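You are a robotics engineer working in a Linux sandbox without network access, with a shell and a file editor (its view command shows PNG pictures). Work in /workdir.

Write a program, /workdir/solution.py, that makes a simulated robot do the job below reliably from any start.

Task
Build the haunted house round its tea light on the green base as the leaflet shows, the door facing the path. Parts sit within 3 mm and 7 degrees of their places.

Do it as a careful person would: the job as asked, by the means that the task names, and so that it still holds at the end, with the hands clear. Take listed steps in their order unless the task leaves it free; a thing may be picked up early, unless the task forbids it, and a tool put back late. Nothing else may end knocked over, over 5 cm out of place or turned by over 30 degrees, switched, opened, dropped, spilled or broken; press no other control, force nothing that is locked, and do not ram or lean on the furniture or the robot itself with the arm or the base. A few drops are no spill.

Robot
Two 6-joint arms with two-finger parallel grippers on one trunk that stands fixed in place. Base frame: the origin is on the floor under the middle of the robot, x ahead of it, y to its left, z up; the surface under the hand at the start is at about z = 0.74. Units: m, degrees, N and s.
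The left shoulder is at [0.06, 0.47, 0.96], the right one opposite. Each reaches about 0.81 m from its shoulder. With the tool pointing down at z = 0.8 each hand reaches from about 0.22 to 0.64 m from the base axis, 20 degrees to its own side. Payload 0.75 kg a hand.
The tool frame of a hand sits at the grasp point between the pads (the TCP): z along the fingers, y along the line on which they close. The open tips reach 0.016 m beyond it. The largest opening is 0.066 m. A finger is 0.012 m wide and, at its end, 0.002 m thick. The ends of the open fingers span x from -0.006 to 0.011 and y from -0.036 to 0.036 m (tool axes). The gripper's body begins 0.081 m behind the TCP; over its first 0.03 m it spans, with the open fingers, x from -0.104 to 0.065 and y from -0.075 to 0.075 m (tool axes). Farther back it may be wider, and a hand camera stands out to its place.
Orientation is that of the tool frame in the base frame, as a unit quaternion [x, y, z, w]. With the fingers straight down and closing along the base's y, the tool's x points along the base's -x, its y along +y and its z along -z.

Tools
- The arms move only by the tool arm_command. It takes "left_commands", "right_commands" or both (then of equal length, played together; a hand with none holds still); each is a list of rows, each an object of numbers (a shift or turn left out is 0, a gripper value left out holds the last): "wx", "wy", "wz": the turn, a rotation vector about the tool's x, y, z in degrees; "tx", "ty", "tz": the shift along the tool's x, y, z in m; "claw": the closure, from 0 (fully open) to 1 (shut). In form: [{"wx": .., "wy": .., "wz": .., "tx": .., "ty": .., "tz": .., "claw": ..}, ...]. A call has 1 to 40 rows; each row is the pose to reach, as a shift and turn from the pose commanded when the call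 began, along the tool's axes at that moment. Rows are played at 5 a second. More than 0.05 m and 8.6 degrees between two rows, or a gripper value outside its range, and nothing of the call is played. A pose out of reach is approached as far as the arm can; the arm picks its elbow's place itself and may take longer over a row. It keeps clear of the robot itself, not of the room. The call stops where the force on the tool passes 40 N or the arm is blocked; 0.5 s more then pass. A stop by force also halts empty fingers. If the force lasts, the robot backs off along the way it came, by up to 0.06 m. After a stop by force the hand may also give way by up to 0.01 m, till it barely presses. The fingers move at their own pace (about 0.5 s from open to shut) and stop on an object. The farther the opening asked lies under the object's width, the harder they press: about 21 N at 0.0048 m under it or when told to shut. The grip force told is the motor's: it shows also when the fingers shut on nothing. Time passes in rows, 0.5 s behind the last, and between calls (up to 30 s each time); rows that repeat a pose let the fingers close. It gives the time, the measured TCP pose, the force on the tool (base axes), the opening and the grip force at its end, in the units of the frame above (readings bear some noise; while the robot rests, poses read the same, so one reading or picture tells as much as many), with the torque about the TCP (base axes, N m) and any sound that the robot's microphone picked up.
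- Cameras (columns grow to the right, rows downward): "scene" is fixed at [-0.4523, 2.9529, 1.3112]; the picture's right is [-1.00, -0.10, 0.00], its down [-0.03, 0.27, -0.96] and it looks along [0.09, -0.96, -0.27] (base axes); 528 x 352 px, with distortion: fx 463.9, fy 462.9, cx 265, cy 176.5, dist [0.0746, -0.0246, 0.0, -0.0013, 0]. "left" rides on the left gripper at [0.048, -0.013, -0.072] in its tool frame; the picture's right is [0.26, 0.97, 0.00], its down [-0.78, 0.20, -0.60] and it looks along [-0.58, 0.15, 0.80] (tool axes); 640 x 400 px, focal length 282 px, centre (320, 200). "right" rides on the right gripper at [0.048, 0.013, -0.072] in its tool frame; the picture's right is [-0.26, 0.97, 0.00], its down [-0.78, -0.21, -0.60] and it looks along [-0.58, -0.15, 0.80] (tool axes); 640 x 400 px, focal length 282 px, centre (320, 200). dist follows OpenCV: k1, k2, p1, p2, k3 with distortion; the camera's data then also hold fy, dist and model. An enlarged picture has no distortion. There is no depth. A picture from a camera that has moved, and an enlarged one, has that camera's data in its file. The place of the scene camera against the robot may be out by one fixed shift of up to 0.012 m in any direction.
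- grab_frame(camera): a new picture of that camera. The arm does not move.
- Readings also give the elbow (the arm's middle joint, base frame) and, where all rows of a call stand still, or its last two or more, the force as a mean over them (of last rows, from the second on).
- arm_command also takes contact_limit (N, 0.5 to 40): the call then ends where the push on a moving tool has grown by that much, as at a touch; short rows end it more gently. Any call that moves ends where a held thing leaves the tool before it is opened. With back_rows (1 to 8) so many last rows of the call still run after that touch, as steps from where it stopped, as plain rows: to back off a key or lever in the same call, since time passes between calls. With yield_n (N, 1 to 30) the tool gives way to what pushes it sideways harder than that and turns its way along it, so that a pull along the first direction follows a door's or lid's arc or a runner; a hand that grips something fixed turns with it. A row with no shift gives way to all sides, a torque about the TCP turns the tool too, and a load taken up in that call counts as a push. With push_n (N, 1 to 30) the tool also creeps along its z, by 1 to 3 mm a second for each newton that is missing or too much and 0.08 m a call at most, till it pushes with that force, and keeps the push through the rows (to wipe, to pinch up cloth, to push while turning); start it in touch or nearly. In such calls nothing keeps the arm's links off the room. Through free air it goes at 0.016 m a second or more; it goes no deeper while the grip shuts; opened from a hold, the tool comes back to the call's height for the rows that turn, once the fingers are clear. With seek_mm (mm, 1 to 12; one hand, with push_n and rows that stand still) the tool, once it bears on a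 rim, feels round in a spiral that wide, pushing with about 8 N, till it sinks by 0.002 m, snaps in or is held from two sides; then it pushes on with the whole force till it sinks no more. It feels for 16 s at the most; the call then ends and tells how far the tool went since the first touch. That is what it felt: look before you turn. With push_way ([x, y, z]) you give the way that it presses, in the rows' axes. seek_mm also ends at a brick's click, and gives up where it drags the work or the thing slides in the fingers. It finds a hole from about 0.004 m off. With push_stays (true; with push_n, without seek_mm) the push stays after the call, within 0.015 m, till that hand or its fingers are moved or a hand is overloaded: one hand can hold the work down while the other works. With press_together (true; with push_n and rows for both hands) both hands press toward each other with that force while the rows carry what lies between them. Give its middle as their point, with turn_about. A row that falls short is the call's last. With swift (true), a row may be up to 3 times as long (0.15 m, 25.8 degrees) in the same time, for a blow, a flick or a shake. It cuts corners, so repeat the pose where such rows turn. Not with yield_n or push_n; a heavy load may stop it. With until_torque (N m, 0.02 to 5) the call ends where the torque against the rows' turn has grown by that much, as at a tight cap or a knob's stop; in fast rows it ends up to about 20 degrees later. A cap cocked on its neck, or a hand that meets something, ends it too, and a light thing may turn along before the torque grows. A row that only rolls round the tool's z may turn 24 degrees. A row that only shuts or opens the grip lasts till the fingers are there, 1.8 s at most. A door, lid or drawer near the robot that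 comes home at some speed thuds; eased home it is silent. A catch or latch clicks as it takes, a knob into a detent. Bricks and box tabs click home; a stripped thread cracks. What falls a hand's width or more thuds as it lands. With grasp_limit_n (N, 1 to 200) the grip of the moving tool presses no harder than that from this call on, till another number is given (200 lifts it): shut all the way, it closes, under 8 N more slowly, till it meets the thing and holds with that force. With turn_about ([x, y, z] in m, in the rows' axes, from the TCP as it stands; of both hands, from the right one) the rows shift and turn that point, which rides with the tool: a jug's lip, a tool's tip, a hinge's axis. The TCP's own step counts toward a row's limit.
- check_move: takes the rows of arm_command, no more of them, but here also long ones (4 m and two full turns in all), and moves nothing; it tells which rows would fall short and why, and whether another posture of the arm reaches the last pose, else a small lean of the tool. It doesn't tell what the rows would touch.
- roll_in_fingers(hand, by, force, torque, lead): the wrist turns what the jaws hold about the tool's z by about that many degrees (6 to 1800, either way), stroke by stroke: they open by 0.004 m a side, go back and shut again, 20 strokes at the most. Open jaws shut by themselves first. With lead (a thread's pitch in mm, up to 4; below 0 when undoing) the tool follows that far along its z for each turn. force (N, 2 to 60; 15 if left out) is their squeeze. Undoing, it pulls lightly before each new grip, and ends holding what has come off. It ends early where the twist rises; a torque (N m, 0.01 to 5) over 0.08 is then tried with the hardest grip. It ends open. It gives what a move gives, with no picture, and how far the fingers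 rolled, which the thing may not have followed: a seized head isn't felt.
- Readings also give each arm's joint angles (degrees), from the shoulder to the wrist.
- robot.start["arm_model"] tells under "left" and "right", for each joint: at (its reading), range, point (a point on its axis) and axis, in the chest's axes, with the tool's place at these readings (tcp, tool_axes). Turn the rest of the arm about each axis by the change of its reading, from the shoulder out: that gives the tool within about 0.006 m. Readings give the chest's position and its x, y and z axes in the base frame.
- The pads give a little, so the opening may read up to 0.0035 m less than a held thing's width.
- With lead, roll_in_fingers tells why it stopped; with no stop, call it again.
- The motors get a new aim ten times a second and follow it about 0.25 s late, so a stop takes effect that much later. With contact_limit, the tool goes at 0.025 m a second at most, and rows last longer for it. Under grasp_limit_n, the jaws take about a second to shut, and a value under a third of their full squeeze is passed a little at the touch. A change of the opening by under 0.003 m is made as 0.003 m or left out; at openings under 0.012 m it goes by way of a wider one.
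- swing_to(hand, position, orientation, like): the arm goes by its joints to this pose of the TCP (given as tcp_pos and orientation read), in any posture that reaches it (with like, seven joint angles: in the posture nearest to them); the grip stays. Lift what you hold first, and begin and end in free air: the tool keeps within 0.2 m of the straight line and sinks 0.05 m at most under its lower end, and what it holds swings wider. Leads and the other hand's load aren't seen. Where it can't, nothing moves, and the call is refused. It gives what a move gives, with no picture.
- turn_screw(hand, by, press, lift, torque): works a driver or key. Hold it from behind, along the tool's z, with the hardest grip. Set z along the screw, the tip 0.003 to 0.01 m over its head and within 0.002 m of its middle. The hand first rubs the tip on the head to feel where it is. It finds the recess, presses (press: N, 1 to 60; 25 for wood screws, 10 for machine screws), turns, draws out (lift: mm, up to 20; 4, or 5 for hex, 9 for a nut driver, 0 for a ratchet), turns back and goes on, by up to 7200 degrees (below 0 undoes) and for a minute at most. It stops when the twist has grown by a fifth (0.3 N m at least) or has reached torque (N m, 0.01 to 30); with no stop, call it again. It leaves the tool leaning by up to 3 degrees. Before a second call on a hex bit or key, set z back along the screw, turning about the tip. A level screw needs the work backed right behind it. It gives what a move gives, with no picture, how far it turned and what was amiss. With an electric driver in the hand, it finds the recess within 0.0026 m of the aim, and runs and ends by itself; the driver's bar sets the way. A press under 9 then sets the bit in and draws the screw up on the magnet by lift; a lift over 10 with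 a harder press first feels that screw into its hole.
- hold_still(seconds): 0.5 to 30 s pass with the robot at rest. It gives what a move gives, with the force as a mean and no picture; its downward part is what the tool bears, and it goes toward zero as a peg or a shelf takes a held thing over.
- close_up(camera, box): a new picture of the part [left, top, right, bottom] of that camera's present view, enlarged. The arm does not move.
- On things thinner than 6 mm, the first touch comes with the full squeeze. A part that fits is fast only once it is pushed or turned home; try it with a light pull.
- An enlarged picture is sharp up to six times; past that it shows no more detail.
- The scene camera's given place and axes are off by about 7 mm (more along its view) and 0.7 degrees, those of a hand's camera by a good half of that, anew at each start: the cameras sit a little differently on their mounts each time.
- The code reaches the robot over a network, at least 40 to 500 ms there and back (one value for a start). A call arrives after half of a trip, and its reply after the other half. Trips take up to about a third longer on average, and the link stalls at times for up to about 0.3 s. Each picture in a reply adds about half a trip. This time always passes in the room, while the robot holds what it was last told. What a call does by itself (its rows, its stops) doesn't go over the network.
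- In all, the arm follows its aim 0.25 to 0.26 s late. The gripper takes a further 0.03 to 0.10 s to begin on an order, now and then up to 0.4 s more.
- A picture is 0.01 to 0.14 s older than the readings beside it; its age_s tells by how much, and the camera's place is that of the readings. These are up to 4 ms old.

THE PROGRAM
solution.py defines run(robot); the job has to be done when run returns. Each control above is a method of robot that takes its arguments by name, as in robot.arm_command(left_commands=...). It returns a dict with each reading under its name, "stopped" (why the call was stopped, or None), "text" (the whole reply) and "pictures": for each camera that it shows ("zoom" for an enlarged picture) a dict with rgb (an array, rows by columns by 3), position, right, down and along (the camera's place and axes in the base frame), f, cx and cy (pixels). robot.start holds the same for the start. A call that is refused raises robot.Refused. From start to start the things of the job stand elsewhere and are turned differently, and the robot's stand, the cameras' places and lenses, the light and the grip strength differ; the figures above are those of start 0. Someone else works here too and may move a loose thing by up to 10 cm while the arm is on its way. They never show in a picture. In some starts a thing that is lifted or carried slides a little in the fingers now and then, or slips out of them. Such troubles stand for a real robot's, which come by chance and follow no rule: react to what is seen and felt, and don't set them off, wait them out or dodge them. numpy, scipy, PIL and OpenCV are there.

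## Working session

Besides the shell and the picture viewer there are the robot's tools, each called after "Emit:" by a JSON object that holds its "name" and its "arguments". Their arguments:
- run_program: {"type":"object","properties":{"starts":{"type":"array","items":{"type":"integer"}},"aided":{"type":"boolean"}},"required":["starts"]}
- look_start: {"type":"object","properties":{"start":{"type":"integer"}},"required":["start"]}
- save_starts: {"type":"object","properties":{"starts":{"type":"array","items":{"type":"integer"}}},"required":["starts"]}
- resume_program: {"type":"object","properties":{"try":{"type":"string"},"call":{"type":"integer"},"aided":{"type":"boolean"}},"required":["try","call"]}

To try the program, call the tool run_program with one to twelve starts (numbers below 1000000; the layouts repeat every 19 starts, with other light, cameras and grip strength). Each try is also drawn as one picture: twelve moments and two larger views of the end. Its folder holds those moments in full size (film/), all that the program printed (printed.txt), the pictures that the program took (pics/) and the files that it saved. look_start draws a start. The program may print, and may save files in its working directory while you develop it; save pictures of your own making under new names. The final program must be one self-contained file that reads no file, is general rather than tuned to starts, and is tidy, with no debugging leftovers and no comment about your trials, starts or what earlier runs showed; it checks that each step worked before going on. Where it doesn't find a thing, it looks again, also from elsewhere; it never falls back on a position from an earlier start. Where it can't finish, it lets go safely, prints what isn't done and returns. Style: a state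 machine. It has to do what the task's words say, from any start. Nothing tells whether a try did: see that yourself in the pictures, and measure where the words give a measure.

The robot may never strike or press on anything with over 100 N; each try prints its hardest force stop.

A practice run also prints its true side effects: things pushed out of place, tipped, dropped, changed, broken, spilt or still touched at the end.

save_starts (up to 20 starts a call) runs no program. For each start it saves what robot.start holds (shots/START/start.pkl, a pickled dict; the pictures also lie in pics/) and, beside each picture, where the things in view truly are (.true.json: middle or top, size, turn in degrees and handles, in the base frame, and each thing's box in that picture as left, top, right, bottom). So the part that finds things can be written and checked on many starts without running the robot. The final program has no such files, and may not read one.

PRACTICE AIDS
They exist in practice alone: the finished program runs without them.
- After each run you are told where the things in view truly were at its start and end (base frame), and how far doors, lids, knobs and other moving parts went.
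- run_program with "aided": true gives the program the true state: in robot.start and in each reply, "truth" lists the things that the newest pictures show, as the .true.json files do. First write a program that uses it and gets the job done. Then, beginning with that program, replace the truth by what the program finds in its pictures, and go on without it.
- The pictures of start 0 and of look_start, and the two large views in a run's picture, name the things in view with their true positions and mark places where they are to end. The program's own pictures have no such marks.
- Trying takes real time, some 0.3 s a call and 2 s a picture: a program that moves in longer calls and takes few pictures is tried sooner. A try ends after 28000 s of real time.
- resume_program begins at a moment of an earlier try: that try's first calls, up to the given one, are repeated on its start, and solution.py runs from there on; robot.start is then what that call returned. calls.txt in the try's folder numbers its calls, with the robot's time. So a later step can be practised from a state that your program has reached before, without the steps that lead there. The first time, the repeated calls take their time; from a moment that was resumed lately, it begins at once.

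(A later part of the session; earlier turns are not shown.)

Emit:
{"name": "run_program", "arguments": {"starts": [69,70,71,72,73,74,75,76,77,78,80,87], "aided": true}}

```text
start 69: the program ran to its end; ended at 1885 s after 1105 calls; force stops 0; side effects: none; picture: runs/026_start69/film.png
truly, at the start (base frame, m): graveyard base middle [0.456, -0.005, 0.749], turned 2.0 degrees; battery tea light middle [0.251, -0.027, 0.758], turned -9.0 degrees; window wall middle [0.408, 0.213, 0.776], turned -89.0 degrees; window wall middle [0.376, 0.212, 0.776], turned -89.0 degrees; window wall middle [0.344, 0.212, 0.776], turned -89.0 degrees; door wall middle [0.312, 0.211, 0.776], turned -89.0 degrees; grooved corner post middle [0.415, -0.208, 0.782], turned -90.0 degrees; grooved corner post middle [0.415, -0.252, 0.782], turned -90.0 degrees; grooved corner post middle [0.415, -0.296, 0.782], turned -90.0 degrees; grooved corner post middle [0.416, -0.34, 0.782], turned -90.0 degrees; upper storey middle [0.503, 0.16, 0.768], turned 98.0 degrees; slate roof middle [0.556, 0.312, 0.758], turned 43.0 degrees; chimney middle [0.511, -0.143, 0.756], turned -91.0 degrees; roof bat middle [0.357, -0.315, 0.775], turned -90.0 degrees; gravestone middle [0.299, -0.22, 0.766], turned -90.0 degrees; dead tree middle [0.357, -0.229, 0.778], turned -90.0 degrees
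truly, at the end (base frame, m): graveyard base middle [0.383, -0.039, 0.749], turned -13.0 degrees; battery tea light middle [0.387, -0.019, 0.772], turned -175.0 degrees; window wall middle [0.353, -0.012, 0.786], turned -103.0 degrees; door wall middle [0.38, -0.054, 0.786], turned 167.0 degrees; grooved corner post middle [0.361, 0.024, 0.782], turned -103.0 degrees; grooved corner post middle [0.345, -0.046, 0.782], turned -13.0 degrees; grooved corner post middle [0.415, -0.062, 0.782], turned -13.0 degrees; upper storey middle [0.389, -0.02, 0.842], turned 167.0 degrees; slate roof middle [0.39, -0.019, 0.882], turned -13.0 degrees; chimney middle [0.415, -0.025, 0.906], turned -13.0 degrees; chimney middle [0.365, -0.014, 0.906], turned 77.0 degrees; roof bat middle [0.39, -0.019, 0.921], turned 167.0 degrees; gravestone middle [0.433, -0.101, 0.766], turned 167.0 degrees; dead tree middle [0.307, -0.073, 0.778], turned -13.0 degrees; earring box middle [0.287, -0.525, 0.748], turned -84.0 degrees; post holder middle [0.358, -0.275, 0.747], turned -90.0 degrees
Setback: the post did not go in
test drop window wall [361 167 846]
Setback: dropped
test drop bat [388 -23 953]
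Setback: dropped
Setback: the bat did not go in
Setback: the bat does not sit well
Setback: the bat was not taken over
Setback: the bat was not taken over
Setback: the bat was not taken over
Setback: the bat was not taken over
Setback: the bat was not taken over
Setback: the bat was not taken over
Setback: the bat has turned in the hand
Setback: the bat was not taken over
Setback: the bat was not taken over
Setback: the bat has turned in the hand
Setback: the bat did not go in
Setback: the gravestone did not go in
Setback: the gravestone does not sit well
test drop tree [345 -173 796]
Setback: dropped
The house is built.

start 70: the program ran to its end; ended at 1360 s after 768 calls; force stops 0; side effects: none; picture: runs/026_start70/film.png
truly, at the start (base frame, m): graveyard base middle [0.395, 0.171, 0.749], turned -17.0 degrees; battery tea light middle [0.347, 0.525, 0.758], turned -79.0 degrees; window wall middle [0.365, 0.395, 0.776], turned -64.0 degrees; window wall middle [0.337, 0.381, 0.776], turned -64.0 degrees; window wall middle [0.308, 0.367, 0.776], turned -64.0 degrees; door wall middle [0.279, 0.352, 0.776], turned -64.0 degrees; grooved corner post middle [0.495, -0.011, 0.782], turned -94.0 degrees; grooved corner post middle [0.492, -0.055, 0.782], turned -94.0 degrees; grooved corner post middle [0.489, -0.099, 0.782], turned -94.0 degrees; grooved corner post middle [0.486, -0.143, 0.782], turned -94.0 degrees; upper storey middle [0.505, 0.361, 0.768], turned -80.0 degrees; slate roof middle [0.476, 0.507, 0.758], turned 69.0 degrees; chimney middle [0.55, -0.176, 0.756], turned -33.0 degrees; chimney middle [0.305, -0.108, 0.756], turned 155.0 degrees; roof bat middle [0.43, -0.113, 0.775], turned -94.0 degrees; gravestone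 middle [0.378, -0.015, 0.766], turned -94.0 degrees
truly, at the end (base frame, m): graveyard base middle [0.337, 0.144, 0.749], turned -92.0 degrees; battery tea light middle [0.357, 0.143, 0.772], turned -143.0 degrees; window wall middle [0.356, 0.107, 0.786], turned -2.0 degrees; door wall middle [0.321, 0.145, 0.786], turned -92.0 degrees; grooved corner post middle [0.322, 0.181, 0.782], turned 89.0 degrees; grooved corner post middle [0.392, 0.106, 0.782], turned -2.0 degrees; grooved corner post middle [0.32, 0.109, 0.782], turned -2.0 degrees; upper storey middle [0.358, 0.143, 0.842], turned 88.0 degrees; slate roof middle [0.358, 0.144, 0.882], turned -92.0 degrees; chimney middle [0.358, 0.117, 0.906], turned 88.0 degrees; chimney middle [0.359, 0.169, 0.906], turned 88.0 degrees; roof bat middle [0.358, 0.143, 0.921], turned -92.0 degrees; gravestone middle [0.373, -0.014, 0.766], turned -92.0 degrees; dead tree middle [0.289, 0.213, 0.778], turned -92.0 degrees; wall holder middle [0.325, 0.372, 0.747], turned -64.0 degrees; earring box middle [0.337, -0.325, 0.748], turned -84.0 degrees
test drop window wall [393 290 764]
Setback: dropped
test drop bat [420 113 937]
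Setback: dropped
test drop gravestone [375 3 814]
Setback: dropped
Not done: gravestone.

start 71: the program ran to its end; ended at 977 s after 549 calls; force stops 0; side effects: none; picture: runs/026_start71/film.png
truly, at the start (base frame, m): graveyard base middle [0.537, -0.011, 0.749], turned -177.0 degrees; battery tea light middle [0.281, 0.37, 0.758], turned -71.0 degrees; window wall middle [0.476, 0.257, 0.776], turned -80.0 degrees; window wall middle [0.444, 0.251, 0.776], turned -80.0 degrees; window wall middle [0.413, 0.246, 0.776], turned -80.0 degrees; door wall middle [0.381, 0.24, 0.776], turned -80.0 degrees; grooved corner post middle [0.38, -0.093, 0.782], turned -99.0 degrees; grooved corner post middle [0.373, -0.136, 0.782], turned -99.0 degrees; grooved corner post middle [0.366, -0.179, 0.782], turned -99.0 degrees; grooved corner post middle [0.359, -0.223, 0.782], turned -99.0 degrees; upper storey middle [0.573, 0.193, 0.768], turned 82.0 degrees; slate roof middle [0.374, 0.098, 0.758], turned 3.0 degrees; chimney middle [0.361, 0.012, 0.756], turned -113.0 degrees; chimney middle [0.398, -0.001, 0.756], turned 1.0 degrees; roof bat middle [0.306, -0.188, 0.775], turned -99.0 degrees; gravestone middle [0.264, -0.085, 0.766], turned -99.0 degrees
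truly, at the end (base frame, m): graveyard base middle [0.368, 0.06, 0.749], turned -132.0 degrees; battery tea light middle [0.383, 0.047, 0.772], turned 11.0 degrees; window wall middle [0.476, 0.258, 0.776], turned -80.0 degrees; window wall middle [0.446, 0.253, 0.776], turned -80.0 degrees; window wall middle [0.409, 0.021, 0.786], turned 48.0 degrees; door wall middle [0.379, 0.241, 0.776], turned -80.0 degrees; grooved corner post middle [0.38, 0.098, 0.782], turned -42.0 degrees; grooved corner post middle [0.433, 0.049, 0.782], turned -42.0 degrees; grooved corner post middle [0.332, 0.044, 0.782], turned 48.0 degrees; grooved corner post middle [0.385, -0.005, 0.782], turned 48.0 degrees; upper storey middle [0.573, 0.193, 0.768], turned 82.0 degrees; slate roof middle [0.422, 0.377, 0.758], turned 3.0 degrees; chimney middle [0.252, 0.147, 0.756], turned -113.0 degrees; chimney middle [0.522, 0.376, 0.756], turned 0.0 degrees; roof bat middle [0.305, -0.188, 0.775], turned -99.0 degrees; gravestone middle [0.263, -0.085, 0.766], turned -99.0 degrees
Setback: the base was not gripped well
Setback: the base is not where it was
Setback: the post did not go in
Setback: the post did not go in
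Setback: the wall holder is not where it was
Setback: the wall holder is not where it was
Not done: window wall, window wall, door wall, upper storey, roof, chimney, chimney, bat, tree, gravestone.

start 72: the program ran to its end; ended at 1014 s after 453 calls; force stops 0; side effects: none; picture: runs/026_start72/film.png
truly, at the start (base frame, m): graveyard base middle [0.392, 0.081, 0.749], turned -175.0 degrees; battery tea light middle [0.359, 0.414, 0.758], turned -58.0 degrees; window wall middle [0.397, 0.275, 0.776], turned -78.0 degrees; window wall middle [0.366, 0.269, 0.776], turned -78.0 degrees; window wall middle [0.335, 0.262, 0.776], turned -78.0 degrees; door wall middle [0.303, 0.256, 0.776], turned -78.0 degrees; grooved corner post middle [0.38, -0.086, 0.782], turned -86.0 degrees; grooved corner post middle [0.383, -0.13, 0.782], turned -86.0 degrees; grooved corner post middle [0.387, -0.174, 0.782], turned -86.0 degrees; grooved corner post middle [0.39, -0.218, 0.782], turned -86.0 degrees; upper storey middle [0.574, 0.215, 0.768], turned 14.0 degrees; slate roof middle [0.562, 0.366, 0.758], turned 69.0 degrees; chimney middle [0.469, -0.09, 0.756], turned 2.0 degrees; chimney middle [0.324, -0.351, 0.756], turned -10.0 degrees; roof bat middle [0.33, -0.197, 0.775], turned -86.0 degrees; dead tree middle [0.324, -0.111, 0.778], turned -86.0 degrees
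truly, at the end (base frame, m): graveyard base middle [0.362, 0.061, 0.749], turned -161.0 degrees; battery tea light middle [0.369, 0.043, 0.772], turned 162.0 degrees; window wall middle [0.399, 0.276, 0.776], turned -78.0 degrees; window wall middle [0.381, 0.008, 0.786], turned -160.0 degrees; window wall middle [0.403, 0.054, 0.786], turned 109.0 degrees; door wall middle [0.335, 0.03, 0.786], turned -70.0 degrees; grooved corner post middle [0.391, 0.088, 0.782], turned 19.0 degrees; grooved corner post middle [0.415, 0.02, 0.782], turned -71.0 degrees; grooved corner post middle [0.323, 0.064, 0.782], turned -70.0 degrees; grooved corner post middle [0.347, -0.004, 0.782], turned -160.0 degrees; upper storey middle [0.574, 0.215, 0.768], turned 14.0 degrees; slate roof middle [0.562, 0.366, 0.758], turned 69.0 degrees; chimney middle [0.469, -0.09, 0.756], turned 2.0 degrees; chimney middle [0.324, -0.351, 0.756], turned -10.0 degrees; roof bat middle [0.33, -0.196, 0.775], turned -85.0 degrees; gravestone middle [0.264, -0.106, 0.766], turned -85.0 degrees
Setback: the window wall does not sit well
Not done: window wall, door wall, upper storey, roof, chimney, chimney, bat, tree, gravestone.

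start 73: the program ran to its end; ended at 1257 s after 851 calls; force stops 0; side effects: none; picture: runs/026_start73/film.png
truly, at the start (base frame, m): graveyard base middle [0.472, 0.153, 0.749], turned 104.0 degrees; battery tea light middle [0.379, 0.493, 0.758], turned -127.0 degrees; window wall middle [0.389, 0.335, 0.776], turned -86.0 degrees; window wall middle [0.357, 0.333, 0.776], turned -86.0 degrees; window wall middle [0.325, 0.331, 0.776], turned -86.0 degrees; door wall middle [0.293, 0.328, 0.776], turned -86.0 degrees; grooved corner post middle [0.481, -0.002, 0.782], turned -83.0 degrees; grooved corner post middle [0.486, -0.046, 0.782], turned -83.0 degrees; grooved corner post middle [0.492, -0.089, 0.782], turned -83.0 degrees; grooved corner post middle [0.498, -0.133, 0.782], turned -83.0 degrees; upper storey middle [0.63, 0.402, 0.768], turned 143.0 degrees; slate roof middle [0.473, 0.33, 0.758], turned -92.0 degrees; chimney middle [0.375, -0.217, 0.756], turned 37.0 degrees; chimney middle [0.607, 0.0, 0.756], turned -93.0 degrees; roof bat middle [0.437, -0.114, 0.775], turned -83.0 degrees; gravestone middle [0.367, -0.028, 0.766], turned -83.0 degrees
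truly, at the end (base frame, m): graveyard base middle [0.347, 0.137, 0.749], turned 60.0 degrees; battery tea light middle [0.329, 0.147, 0.772], turned -105.0 degrees; window wall middle [0.298, 0.165, 0.786], turned 60.0 degrees; door wall middle [0.311, 0.116, 0.786], turned -30.0 degrees; grooved corner post middle [0.342, 0.097, 0.782], turned -120.0 degrees; grooved corner post middle [0.28, 0.134, 0.782], turned -120.0 degrees; upper storey middle [0.328, 0.146, 0.842], turned 60.0 degrees; slate roof middle [0.329, 0.146, 0.882], turned -120.0 degrees; chimney middle [0.341, 0.168, 0.906], turned 150.0 degrees; chimney middle [0.315, 0.124, 0.906], turned 60.0 degrees; roof bat middle [0.328, 0.146, 0.921], turned 60.0 degrees; gravestone middle [0.421, 0.165, 0.766], turned 60.0 degrees; dead tree middle [0.357, 0.055, 0.778], turned 60.0 degrees; earring box middle [0.337, -0.375, 0.748], turned -84.0 degrees; wall holder middle [0.342, 0.332, 0.747], turned -86.0 degrees; candle tin middle [0.442, -0.375, 0.748], turned -100.0 degrees
test drop post [480 2 794]
Setback: dropped
test drop window wall [332 227 854]
Setback: dropped
Setback: the chimney does not sit well
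Setback: the gravestone did not go in
test drop tree [360 40 839]
Setback: dropped
Setback: the tree did not go in
Setback: the tree did not go in
The house is built.

start 74: the program ran to its end; ended at 1308 s after 794 calls; force stops 0; side effects: none; picture: runs/026_start74/film.png
truly, at the start (base frame, m): graveyard base middle [0.568, -0.012, 0.749], turned -180.0 degrees; battery tea light middle [0.356, -0.036, 0.758], turned 93.0 degrees; window wall middle [0.425, 0.215, 0.776], turned -112.0 degrees; window wall middle [0.396, 0.226, 0.776], turned -112.0 degrees; window wall middle [0.366, 0.238, 0.776], turned -112.0 degrees; door wall middle [0.336, 0.25, 0.776], turned -112.0 degrees; grooved corner post middle [0.5, -0.182, 0.782], turned -102.0 degrees; grooved corner post middle [0.491, -0.225, 0.782], turned -102.0 degrees; grooved corner post middle [0.482, -0.268, 0.782], turned -102.0 degrees; grooved corner post middle [0.473, -0.311, 0.782], turned -102.0 degrees; upper storey middle [0.604, 0.176, 0.768], turned 40.0 degrees; slate roof middle [0.537, 0.322, 0.758], turned -62.0 degrees; chimney middle [0.572, -0.328, 0.756], turned 176.0 degrees; chimney middle [0.7, -0.266, 0.756], turned -27.0 degrees; roof bat middle [0.422, -0.274, 0.775], turned -102.0 degrees; gravestone middle [0.384, -0.169, 0.766], turned -102.0 degrees
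truly, at the end (base frame, m): graveyard base middle [0.346, 0.001, 0.749], turned -92.0 degrees; window wall middle [0.368, 0.036, 0.786], turned -3.0 degrees; window wall middle [0.366, -0.036, 0.786], turned 179.0 degrees; door wall middle [0.331, 0.001, 0.785], turned 117.0 degrees; grooved corner post middle [0.404, 0.035, 0.782], turned -92.0 degrees; grooved corner post middle [0.332, 0.037, 0.782], turned 89.0 degrees; grooved corner post middle [0.402, -0.037, 0.782], turned -2.0 degrees; grooved corner post middle [0.33, -0.035, 0.782], turned -92.0 degrees; upper storey middle [0.368, 0.0, 0.842], turned 88.0 degrees; slate roof middle [0.368, 0.0, 0.882], turned 89.0 degrees; chimney middle [0.368, 0.025, 0.906], turned 178.0 degrees; chimney middle [0.367, -0.026, 0.906], turned -1.0 degrees; roof bat middle [0.367, -0.001, 0.921], turned -91.0 degrees; gravestone middle [0.295, -0.06, 0.766], turned -92.0 degrees; dead tree middle [0.299, 0.068, 0.778], turned -92.0 degrees; earring box middle [0.387, -0.525, 0.748], turned -84.0 degrees
Setback: the post did not go in
test drop door wall [375 160 788]
Setback: dropped
Setback: the door wall did not go in
test drop chimney [581 -309 777]
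Setback: dropped
test drop gravestone [295 -61 849]
Setback: dropped
Setback: the gravestone is not where it was
The house is built.

start 75: the program ran to its end; ended at 1198 s after 760 calls; force stops 0; side effects: none; picture: runs/026_start75/film.png
truly, at the start (base frame, m): graveyard base middle [0.384, 0.027, 0.749], turned -87.0 degrees; window wall middle [0.375, 0.28, 0.776], turned -71.0 degrees; window wall middle [0.345, 0.27, 0.776], turned -71.0 degrees; window wall middle [0.315, 0.26, 0.776], turned -71.0 degrees; door wall middle [0.284, 0.25, 0.776], turned -71.0 degrees; grooved corner post middle [0.402, -0.151, 0.782], turned -103.0 degrees; grooved corner post middle [0.392, -0.193, 0.782], turned -103.0 degrees; grooved corner post middle [0.382, -0.236, 0.782], turned -103.0 degrees; grooved corner post middle [0.371, -0.279, 0.782], turned -103.0 degrees; upper storey middle [0.539, 0.335, 0.768], turned 40.0 degrees; slate roof middle [0.398, 0.403, 0.758], turned 54.0 degrees; chimney middle [0.241, -0.017, 0.756], turned 73.0 degrees; chimney middle [0.513, -0.016, 0.756], turned -176.0 degrees; roof bat middle [0.321, -0.24, 0.775], turned -103.0 degrees; gravestone middle [0.287, -0.134, 0.766], turned -103.0 degrees; dead tree middle [0.341, -0.157, 0.778], turned -103.0 degrees
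truly, at the end (base frame, m): graveyard base middle [0.345, 0.023, 0.749], turned -86.0 degrees; window wall middle [0.367, -0.011, 0.786], turned -177.0 degrees; door wall middle [0.329, 0.023, 0.786], turned -87.0 degrees; grooved corner post middle [0.327, 0.058, 0.782], turned 4.0 degrees; grooved corner post middle [0.403, -0.009, 0.782], turned 3.0 degrees; grooved corner post middle [0.331, -0.013, 0.782], turned -86.0 degrees; upper storey middle [0.365, 0.024, 0.842], turned -87.0 degrees; slate roof middle [0.365, 0.024, 0.882], turned 93.0 degrees; chimney middle [0.366, -0.002, 0.906], turned 93.0 degrees; chimney middle [0.363, 0.049, 0.906], turned -178.0 degrees; roof bat middle [0.365, 0.024, 0.921], turned -87.0 degrees; gravestone middle [0.299, -0.042, 0.766], turned -86.0 degrees; dead tree middle [0.29, 0.087, 0.778], turned -85.0 degrees; earring box middle [0.287, -0.475, 0.748], turned -84.0 degrees; wall holder middle [0.33, 0.264, 0.747], turned -71.0 degrees; candle tin middle [0.392, -0.475, 0.748], turned -100.0 degrees
test drop window wall [422 10 870]
Setback: dropped
test drop door wall [327 41 856]
Setback: dropped
test drop tree [327 -76 900]
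Setback: dropped
The house is built.

start 76: the program ran to its end; ended at 636 s after 285 calls; force stops 0; side effects: none; picture: runs/026_start76/film.png
truly, at the start (base frame, m): graveyard base middle [0.544, -0.031, 0.749], turned -17.0 degrees; battery tea light middle [0.339, 0.034, 0.758], turned -8.0 degrees; window wall middle [0.452, 0.202, 0.776], turned -103.0 degrees; window wall middle [0.421, 0.209, 0.776], turned -103.0 degrees; window wall middle [0.39, 0.216, 0.776], turned -103.0 degrees; door wall middle [0.359, 0.223, 0.776], turned -103.0 degrees; grooved corner post middle [0.506, -0.182, 0.782], turned -90.0 degrees; grooved corner post middle [0.506, -0.226, 0.782], turned -90.0 degrees; grooved corner post middle [0.506, -0.27, 0.782], turned -90.0 degrees; grooved corner post middle [0.506, -0.314, 0.782], turned -90.0 degrees; upper storey middle [0.563, 0.179, 0.768], turned -67.0 degrees; slate roof middle [0.36, 0.329, 0.758], turned -146.0 degrees; chimney middle [0.636, -0.189, 0.756], turned -147.0 degrees; chimney middle [0.309, -0.324, 0.756], turned 71.0 degrees; roof bat middle [0.448, -0.288, 0.775], turned -90.0 degrees; gravestone middle [0.39, -0.192, 0.766], turned -90.0 degrees
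truly, at the end (base frame, m): graveyard base middle [0.384, -0.001, 0.749], turned -4.0 degrees; battery tea light middle [0.385, 0.018, 0.772], turned -68.0 degrees; window wall middle [0.452, 0.202, 0.776], turned -103.0 degrees; window wall middle [0.421, 0.209, 0.776], turned -103.0 degrees; window wall middle [0.39, 0.216, 0.776], turned -103.0 degrees; door wall middle [0.359, 0.223, 0.776], turned -103.0 degrees; grooved corner post middle [0.352, 0.057, 0.782], turned -3.0 degrees; grooved corner post middle [0.423, 0.052, 0.782], turned -93.0 degrees; grooved corner post middle [0.641, -0.176, 0.748], turned 96.0 degrees; grooved corner post middle [0.418, -0.02, 0.782], turned 86.0 degrees; upper storey middle [0.563, 0.179, 0.768], turned -67.0 degrees; slate roof middle [0.36, 0.329, 0.758], turned -146.0 degrees; chimney middle [0.675, -0.17, 0.747], turned -141.0 degrees; chimney middle [0.309, -0.324, 0.756], turned 71.0 degrees; roof bat middle [0.447, -0.288, 0.775], turned -91.0 degrees; gravestone middle [0.39, -0.193, 0.766], turned -91.0 degrees
test drop post [538 -169 895]
Setback: dropped
Setback: the post was not gripped well
Setback: the post did not go in
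Not done: post, window wall, window wall, window wall, door wall, upper storey, roof, chimney, chimney, bat, tree, gravestone.

start 77: the program ran to its end; ended at 1597 s after 846 calls; force stops 0; side effects: none; picture: runs/026_start77/film.png
truly, at the start (base frame, m): graveyard base middle [0.49, 0.078, 0.749], turned -167.0 degrees; battery tea light middle [0.364, 0.418, 0.758], turned 179.0 degrees; window wall middle [0.43, 0.278, 0.776], turned -75.0 degrees; window wall middle [0.399, 0.269, 0.776], turned -75.0 degrees; window wall middle [0.368, 0.261, 0.776], turned -75.0 degrees; door wall middle [0.337, 0.253, 0.776], turned -75.0 degrees; grooved corner post middle [0.536, -0.076, 0.782], turned -78.0 degrees; grooved corner post middle [0.545, -0.119, 0.782], turned -78.0 degrees; grooved corner post middle [0.554, -0.162, 0.782], turned -78.0 degrees; grooved corner post middle [0.563, -0.205, 0.782], turned -78.0 degrees; upper storey middle [0.601, 0.258, 0.768], turned -171.0 degrees; chimney middle [0.291, -0.131, 0.756], turned -160.0 degrees; chimney middle [0.661, -0.087, 0.756], turned -118.0 degrees; roof bat middle [0.501, -0.192, 0.775], turned -78.0 degrees; gravestone middle [0.424, -0.111, 0.766], turned -78.0 degrees; dead tree middle [0.483, -0.108, 0.778], turned -78.0 degrees
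truly, at the end (base frame, m): graveyard base middle [0.36, 0.048, 0.749], turned -93.0 degrees; window wall middle [0.382, 0.082, 0.786], turned -3.0 degrees; window wall middle [0.416, 0.045, 0.786], turned -93.0 degrees; window wall middle [0.379, 0.01, 0.786], turned -3.0 degrees; door wall middle [0.344, 0.048, 0.786], turned -93.0 degrees; grooved corner post middle [0.342, 0.012, 0.782], turned -3.0 degrees; grooved corner post middle [0.346, 0.084, 0.782], turned -3.0 degrees; grooved corner post middle [0.414, 0.009, 0.782], turned -3.0 degrees; grooved corner post middle [0.418, 0.081, 0.782], turned -93.0 degrees; upper storey middle [0.381, 0.046, 0.842], turned 87.0 degrees; slate roof middle [0.381, 0.046, 0.882], turned -93.0 degrees; chimney middle [0.382, 0.071, 0.906], turned -92.0 degrees; chimney middle [0.38, 0.02, 0.906], turned -93.0 degrees; roof bat middle [0.381, 0.046, 0.921], turned -92.0 degrees; gravestone middle [0.307, -0.012, 0.766], turned -93.0 degrees; dead tree middle [0.313, 0.117, 0.778], turned -93.0 degrees
Setback: the post did not go in
test drop window wall [405 213 847]
Setback: dropped
test drop bat [389 41 972]
Setback: dropped
Setback: the post holder is not where it was
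Setback: the post holder is not where it was
test drop tree [513 56 805]
Setback: dropped
The house is built.

start 78: the program ran to its end; ended at 409 s after 132 calls; force stops 0; side effects: none; picture: runs/026_start78/film.png
truly, at the start (base frame, m): graveyard base middle [0.463, 0.103, 0.749], turned -68.0 degrees; battery tea light middle [0.262, 0.412, 0.758], turned 38.0 degrees; window wall middle [0.321, 0.282, 0.776], turned -90.0 degrees; window wall middle [0.289, 0.282, 0.776], turned -90.0 degrees; window wall middle [0.257, 0.282, 0.776], turned -90.0 degrees; grooved corner post middle [0.565, -0.07, 0.782], turned -99.0 degrees; grooved corner post middle [0.559, -0.113, 0.782], turned -99.0 degrees; grooved corner post middle [0.552, -0.157, 0.782], turned -99.0 degrees; grooved corner post middle [0.546, -0.2, 0.782], turned -99.0 degrees; upper storey middle [0.505, 0.329, 0.768], turned -10.0 degrees; slate roof middle [0.381, 0.406, 0.758], turned 154.0 degrees; chimney middle [0.471, -0.292, 0.756], turned 77.0 degrees; chimney middle [0.281, 0.158, 0.756], turned 59.0 degrees; roof bat middle [0.492, -0.166, 0.775], turned -99.0 degrees; gravestone middle [0.449, -0.063, 0.766], turned -99.0 degrees; dead tree middle [0.505, -0.081, 0.778], turned -99.0 degrees
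truly, at the end (base frame, m): graveyard base middle [0.463, 0.103, 0.749], turned -68.0 degrees; battery tea light middle [0.262, 0.412, 0.758], turned 38.0 degrees; window wall middle [0.321, 0.282, 0.776], turned -90.0 degrees; window wall middle [0.289, 0.282, 0.776], turned -90.0 degrees; window wall middle [0.257, 0.282, 0.776], turned -90.0 degrees; door wall middle [0.225, 0.282, 0.776], turned -90.0 degrees; grooved corner post middle [0.565, -0.07, 0.782], turned -99.0 degrees; grooved corner post middle [0.559, -0.113, 0.782], turned -99.0 degrees; grooved corner post middle [0.552, -0.157, 0.782], turned -99.0 degrees; grooved corner post middle [0.546, -0.2, 0.782], turned -99.0 degrees; upper storey middle [0.505, 0.329, 0.768], turned -10.0 degrees; slate roof middle [0.381, 0.406, 0.758], turned 154.0 degrees; chimney middle [0.471, -0.292, 0.756], turned 77.0 degrees; chimney middle [0.281, 0.158, 0.756], turned 59.0 degrees; roof bat middle [0.492, -0.166, 0.775], turned -99.0 degrees; gravestone middle [0.449, -0.063, 0.766], turned -99.0 degrees
Not done: tea light, post, post, post, post, window wall, window wall, window wall, door wall, upper storey, roof, chimney, chimney, bat, tree, gravestone.

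start 80: the program ran to its end; ended at 1438 s after 779 calls; force stops 0; side effects: none; picture: runs/026_start80/film.png
truly, at the start (base frame, m): graveyard base middle [0.53, 0.162, 0.749], turned -5.0 degrees; battery tea light middle [0.345, 0.138, 0.758], turned -157.0 degrees; window wall middle [0.494, 0.328, 0.776], turned -98.0 degrees; window wall middle [0.462, 0.333, 0.776], turned -98.0 degrees; window wall middle [0.43, 0.338, 0.776], turned -98.0 degrees; door wall middle [0.399, 0.343, 0.776], turned -98.0 degrees; grooved corner post middle [0.479, -0.036, 0.782], turned -65.0 degrees; grooved corner post middle [0.498, -0.076, 0.782], turned -65.0 degrees; grooved corner post middle [0.517, -0.116, 0.782], turned -65.0 degrees; grooved corner post middle [0.535, -0.156, 0.782], turned -65.0 degrees; upper storey middle [0.641, 0.451, 0.768], turned 108.0 degrees; slate roof middle [0.333, 0.444, 0.758], turned 9.0 degrees; chimney middle [0.401, -0.219, 0.747], turned 102.0 degrees; chimney middle [0.63, 0.054, 0.756], turned 72.0 degrees; roof bat middle [0.472, -0.157, 0.775], turned -65.0 degrees; gravestone middle [0.379, -0.095, 0.766], turned -65.0 degrees
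truly, at the end (base frame, m): graveyard base middle [0.391, 0.098, 0.749], turned -93.0 degrees; window wall middle [0.409, 0.061, 0.786], turned -2.0 degrees; window wall middle [0.412, 0.133, 0.786], turned -3.0 degrees; door wall middle [0.375, 0.099, 0.786], turned -93.0 degrees; grooved corner post middle [0.449, 0.132, 0.782], turned -93.0 degrees; grooved corner post middle [0.377, 0.135, 0.782], turned -3.0 degrees; grooved corner post middle [0.445, 0.059, 0.782], turned -93.0 degrees; grooved corner post middle [0.373, 0.063, 0.782], turned -3.0 degrees; upper storey middle [0.41, 0.098, 0.842], turned 87.0 degrees; slate roof middle [0.41, 0.097, 0.882], turned 87.0 degrees; chimney middle [0.409, 0.072, 0.906], turned -3.0 degrees; chimney middle [0.411, 0.123, 0.906], turned -2.0 degrees; roof bat middle [0.41, 0.097, 0.921], turned -93.0 degrees; gravestone middle [0.338, 0.039, 0.766], turned -92.0 degrees; dead tree middle [0.344, 0.167, 0.778], turned -93.0 degrees; earring box middle [0.387, -0.375, 0.748], turned -84.0 degrees
Setback: the post did not go in
test drop door wall [392 290 787]
Setback: dropped
Setback: the chimney was not gripped well
test drop chimney [356 -178 771]
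Setback: dropped
test drop tree [522 0 851]
Setback: dropped
The house is built.

start 87: the program ran to its end; ended at 1406 s after 892 calls; force stops 0; side effects: none; picture: runs/026_start87/film.png
truly, at the start (base frame, m): graveyard base middle [0.377, 0.04, 0.749], turned -90.0 degrees; battery tea light middle [0.449, 0.398, 0.758], turned -94.0 degrees; window wall middle [0.312, 0.236, 0.776], turned -119.0 degrees; window wall middle [0.284, 0.251, 0.776], turned -119.0 degrees; window wall middle [0.256, 0.267, 0.776], turned -119.0 degrees; door wall middle [0.228, 0.282, 0.776], turned -119.0 degrees; grooved corner post middle [0.337, -0.113, 0.782], turned -98.0 degrees; grooved corner post middle [0.331, -0.157, 0.782], turned -98.0 degrees; grooved corner post middle [0.325, -0.2, 0.782], turned -98.0 degrees; grooved corner post middle [0.319, -0.244, 0.782], turned -98.0 degrees; upper storey middle [0.48, 0.237, 0.768], turned 166.0 degrees; slate roof middle [0.291, 0.39, 0.758], turned -139.0 degrees; chimney middle [0.393, -0.124, 0.756], turned -15.0 degrees; chimney middle [0.385, -0.301, 0.756], turned -76.0 degrees; roof bat middle [0.265, -0.21, 0.775], turned -98.0 degrees; dead tree middle [0.277, -0.126, 0.778], turned -98.0 degrees
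truly, at the end (base frame, m): graveyard base middle [0.377, 0.04, 0.749], turned -90.0 degrees; window wall middle [0.398, 0.004, 0.786], turned -180.0 degrees; door wall middle [0.361, 0.04, 0.786], turned -90.0 degrees; grooved corner post middle [0.361, 0.076, 0.782], turned 0.0 degrees; grooved corner post middle [0.434, 0.004, 0.782], turned 0.0 degrees; grooved corner post middle [0.361, 0.004, 0.782], turned 0.0 degrees; upper storey middle [0.398, 0.039, 0.842], turned -90.0 degrees; slate roof middle [0.398, 0.039, 0.882], turned -90.0 degrees; chimney middle [0.398, 0.012, 0.906], turned 0.0 degrees; chimney middle [0.398, 0.065, 0.906], turned -91.0 degrees; roof bat middle [0.398, 0.039, 0.921], turned 90.0 degrees; gravestone middle [0.327, -0.022, 0.766], turned -90.0 degrees; dead tree middle [0.328, 0.106, 0.778], turned -90.0 degrees; earring box middle [0.287, -0.475, 0.748], turned -84.0 degrees; wall holder middle [0.272, 0.254, 0.747], turned -120.0 degrees; candle tin middle [0.392, -0.475, 0.748], turned -100.0 degrees
test drop post [379 -77 782]
Setback: dropped
Setback: the post did not go in
Setback: the post did not go in
Setback: the post did not go in
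Setback: the post did not go in
Setback: the post did not go in
test drop door wall [302 234 787]
Setback: dropped
Setback: the chimney is not where it was
test drop bat [443 -125 768]
Setback: dropped
Setback: the gravestone has turned in the hand
Setback: the arm fell short
Setback: the gravestone did not go in
The house is built.
```

```bash
cd /workdir && wc -l src/*.py && ls runs | tail -20 && ls tools
```

```text
   131 src/a_geo.py
   146 src/b_shape.py
   150 src/c_body.py
   229 src/d_kit.py
   329 src/e_vis.py
   252 src/f_arm.py
   186 src/g_room.py
   507 src/h_plan.py
   221 src/i_scout.py
   322 src/j_build.py
    27 src/x_noise.py
    37 src/x_survey.py
   104 src/z_record.py
  2641 total
025_start61
025_start62
025_start63
025_start64
025_start65
025_start66
025_start67
025_start68
026_start69
026_start70
026_start71
026_start72
026_start73
026_start74
026_start75
026_start76
026_start77
026_start78
026_start80
026_start87
armsim.py
arr.py
cal19.pkl
calls.py
data
dry.py
ds.py
dump.py
fallen.py
ins.py
lag2.py
lag3.py
lag4.py
lag5.py
lag6.py
lag7.py
lag8.py
lagv.py
plot.py
replay.py
rp.py
show.py
sim.py
t1.py
t10.py
t11.py
t12.py
t13.py
t14.py
t15.py
t16.py
t17.py
t18.py
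t19.py
t2.py
t20.py
t21.py
t22.py
t23.py
t24.py
t25.py
t26.py
t27.py
t28.py
t29.py
t3.py
t30.py
t4.py
t5.py
t6.py
t7.py
t8.py
t9.py
v19.pkl
v19top.pkl
```

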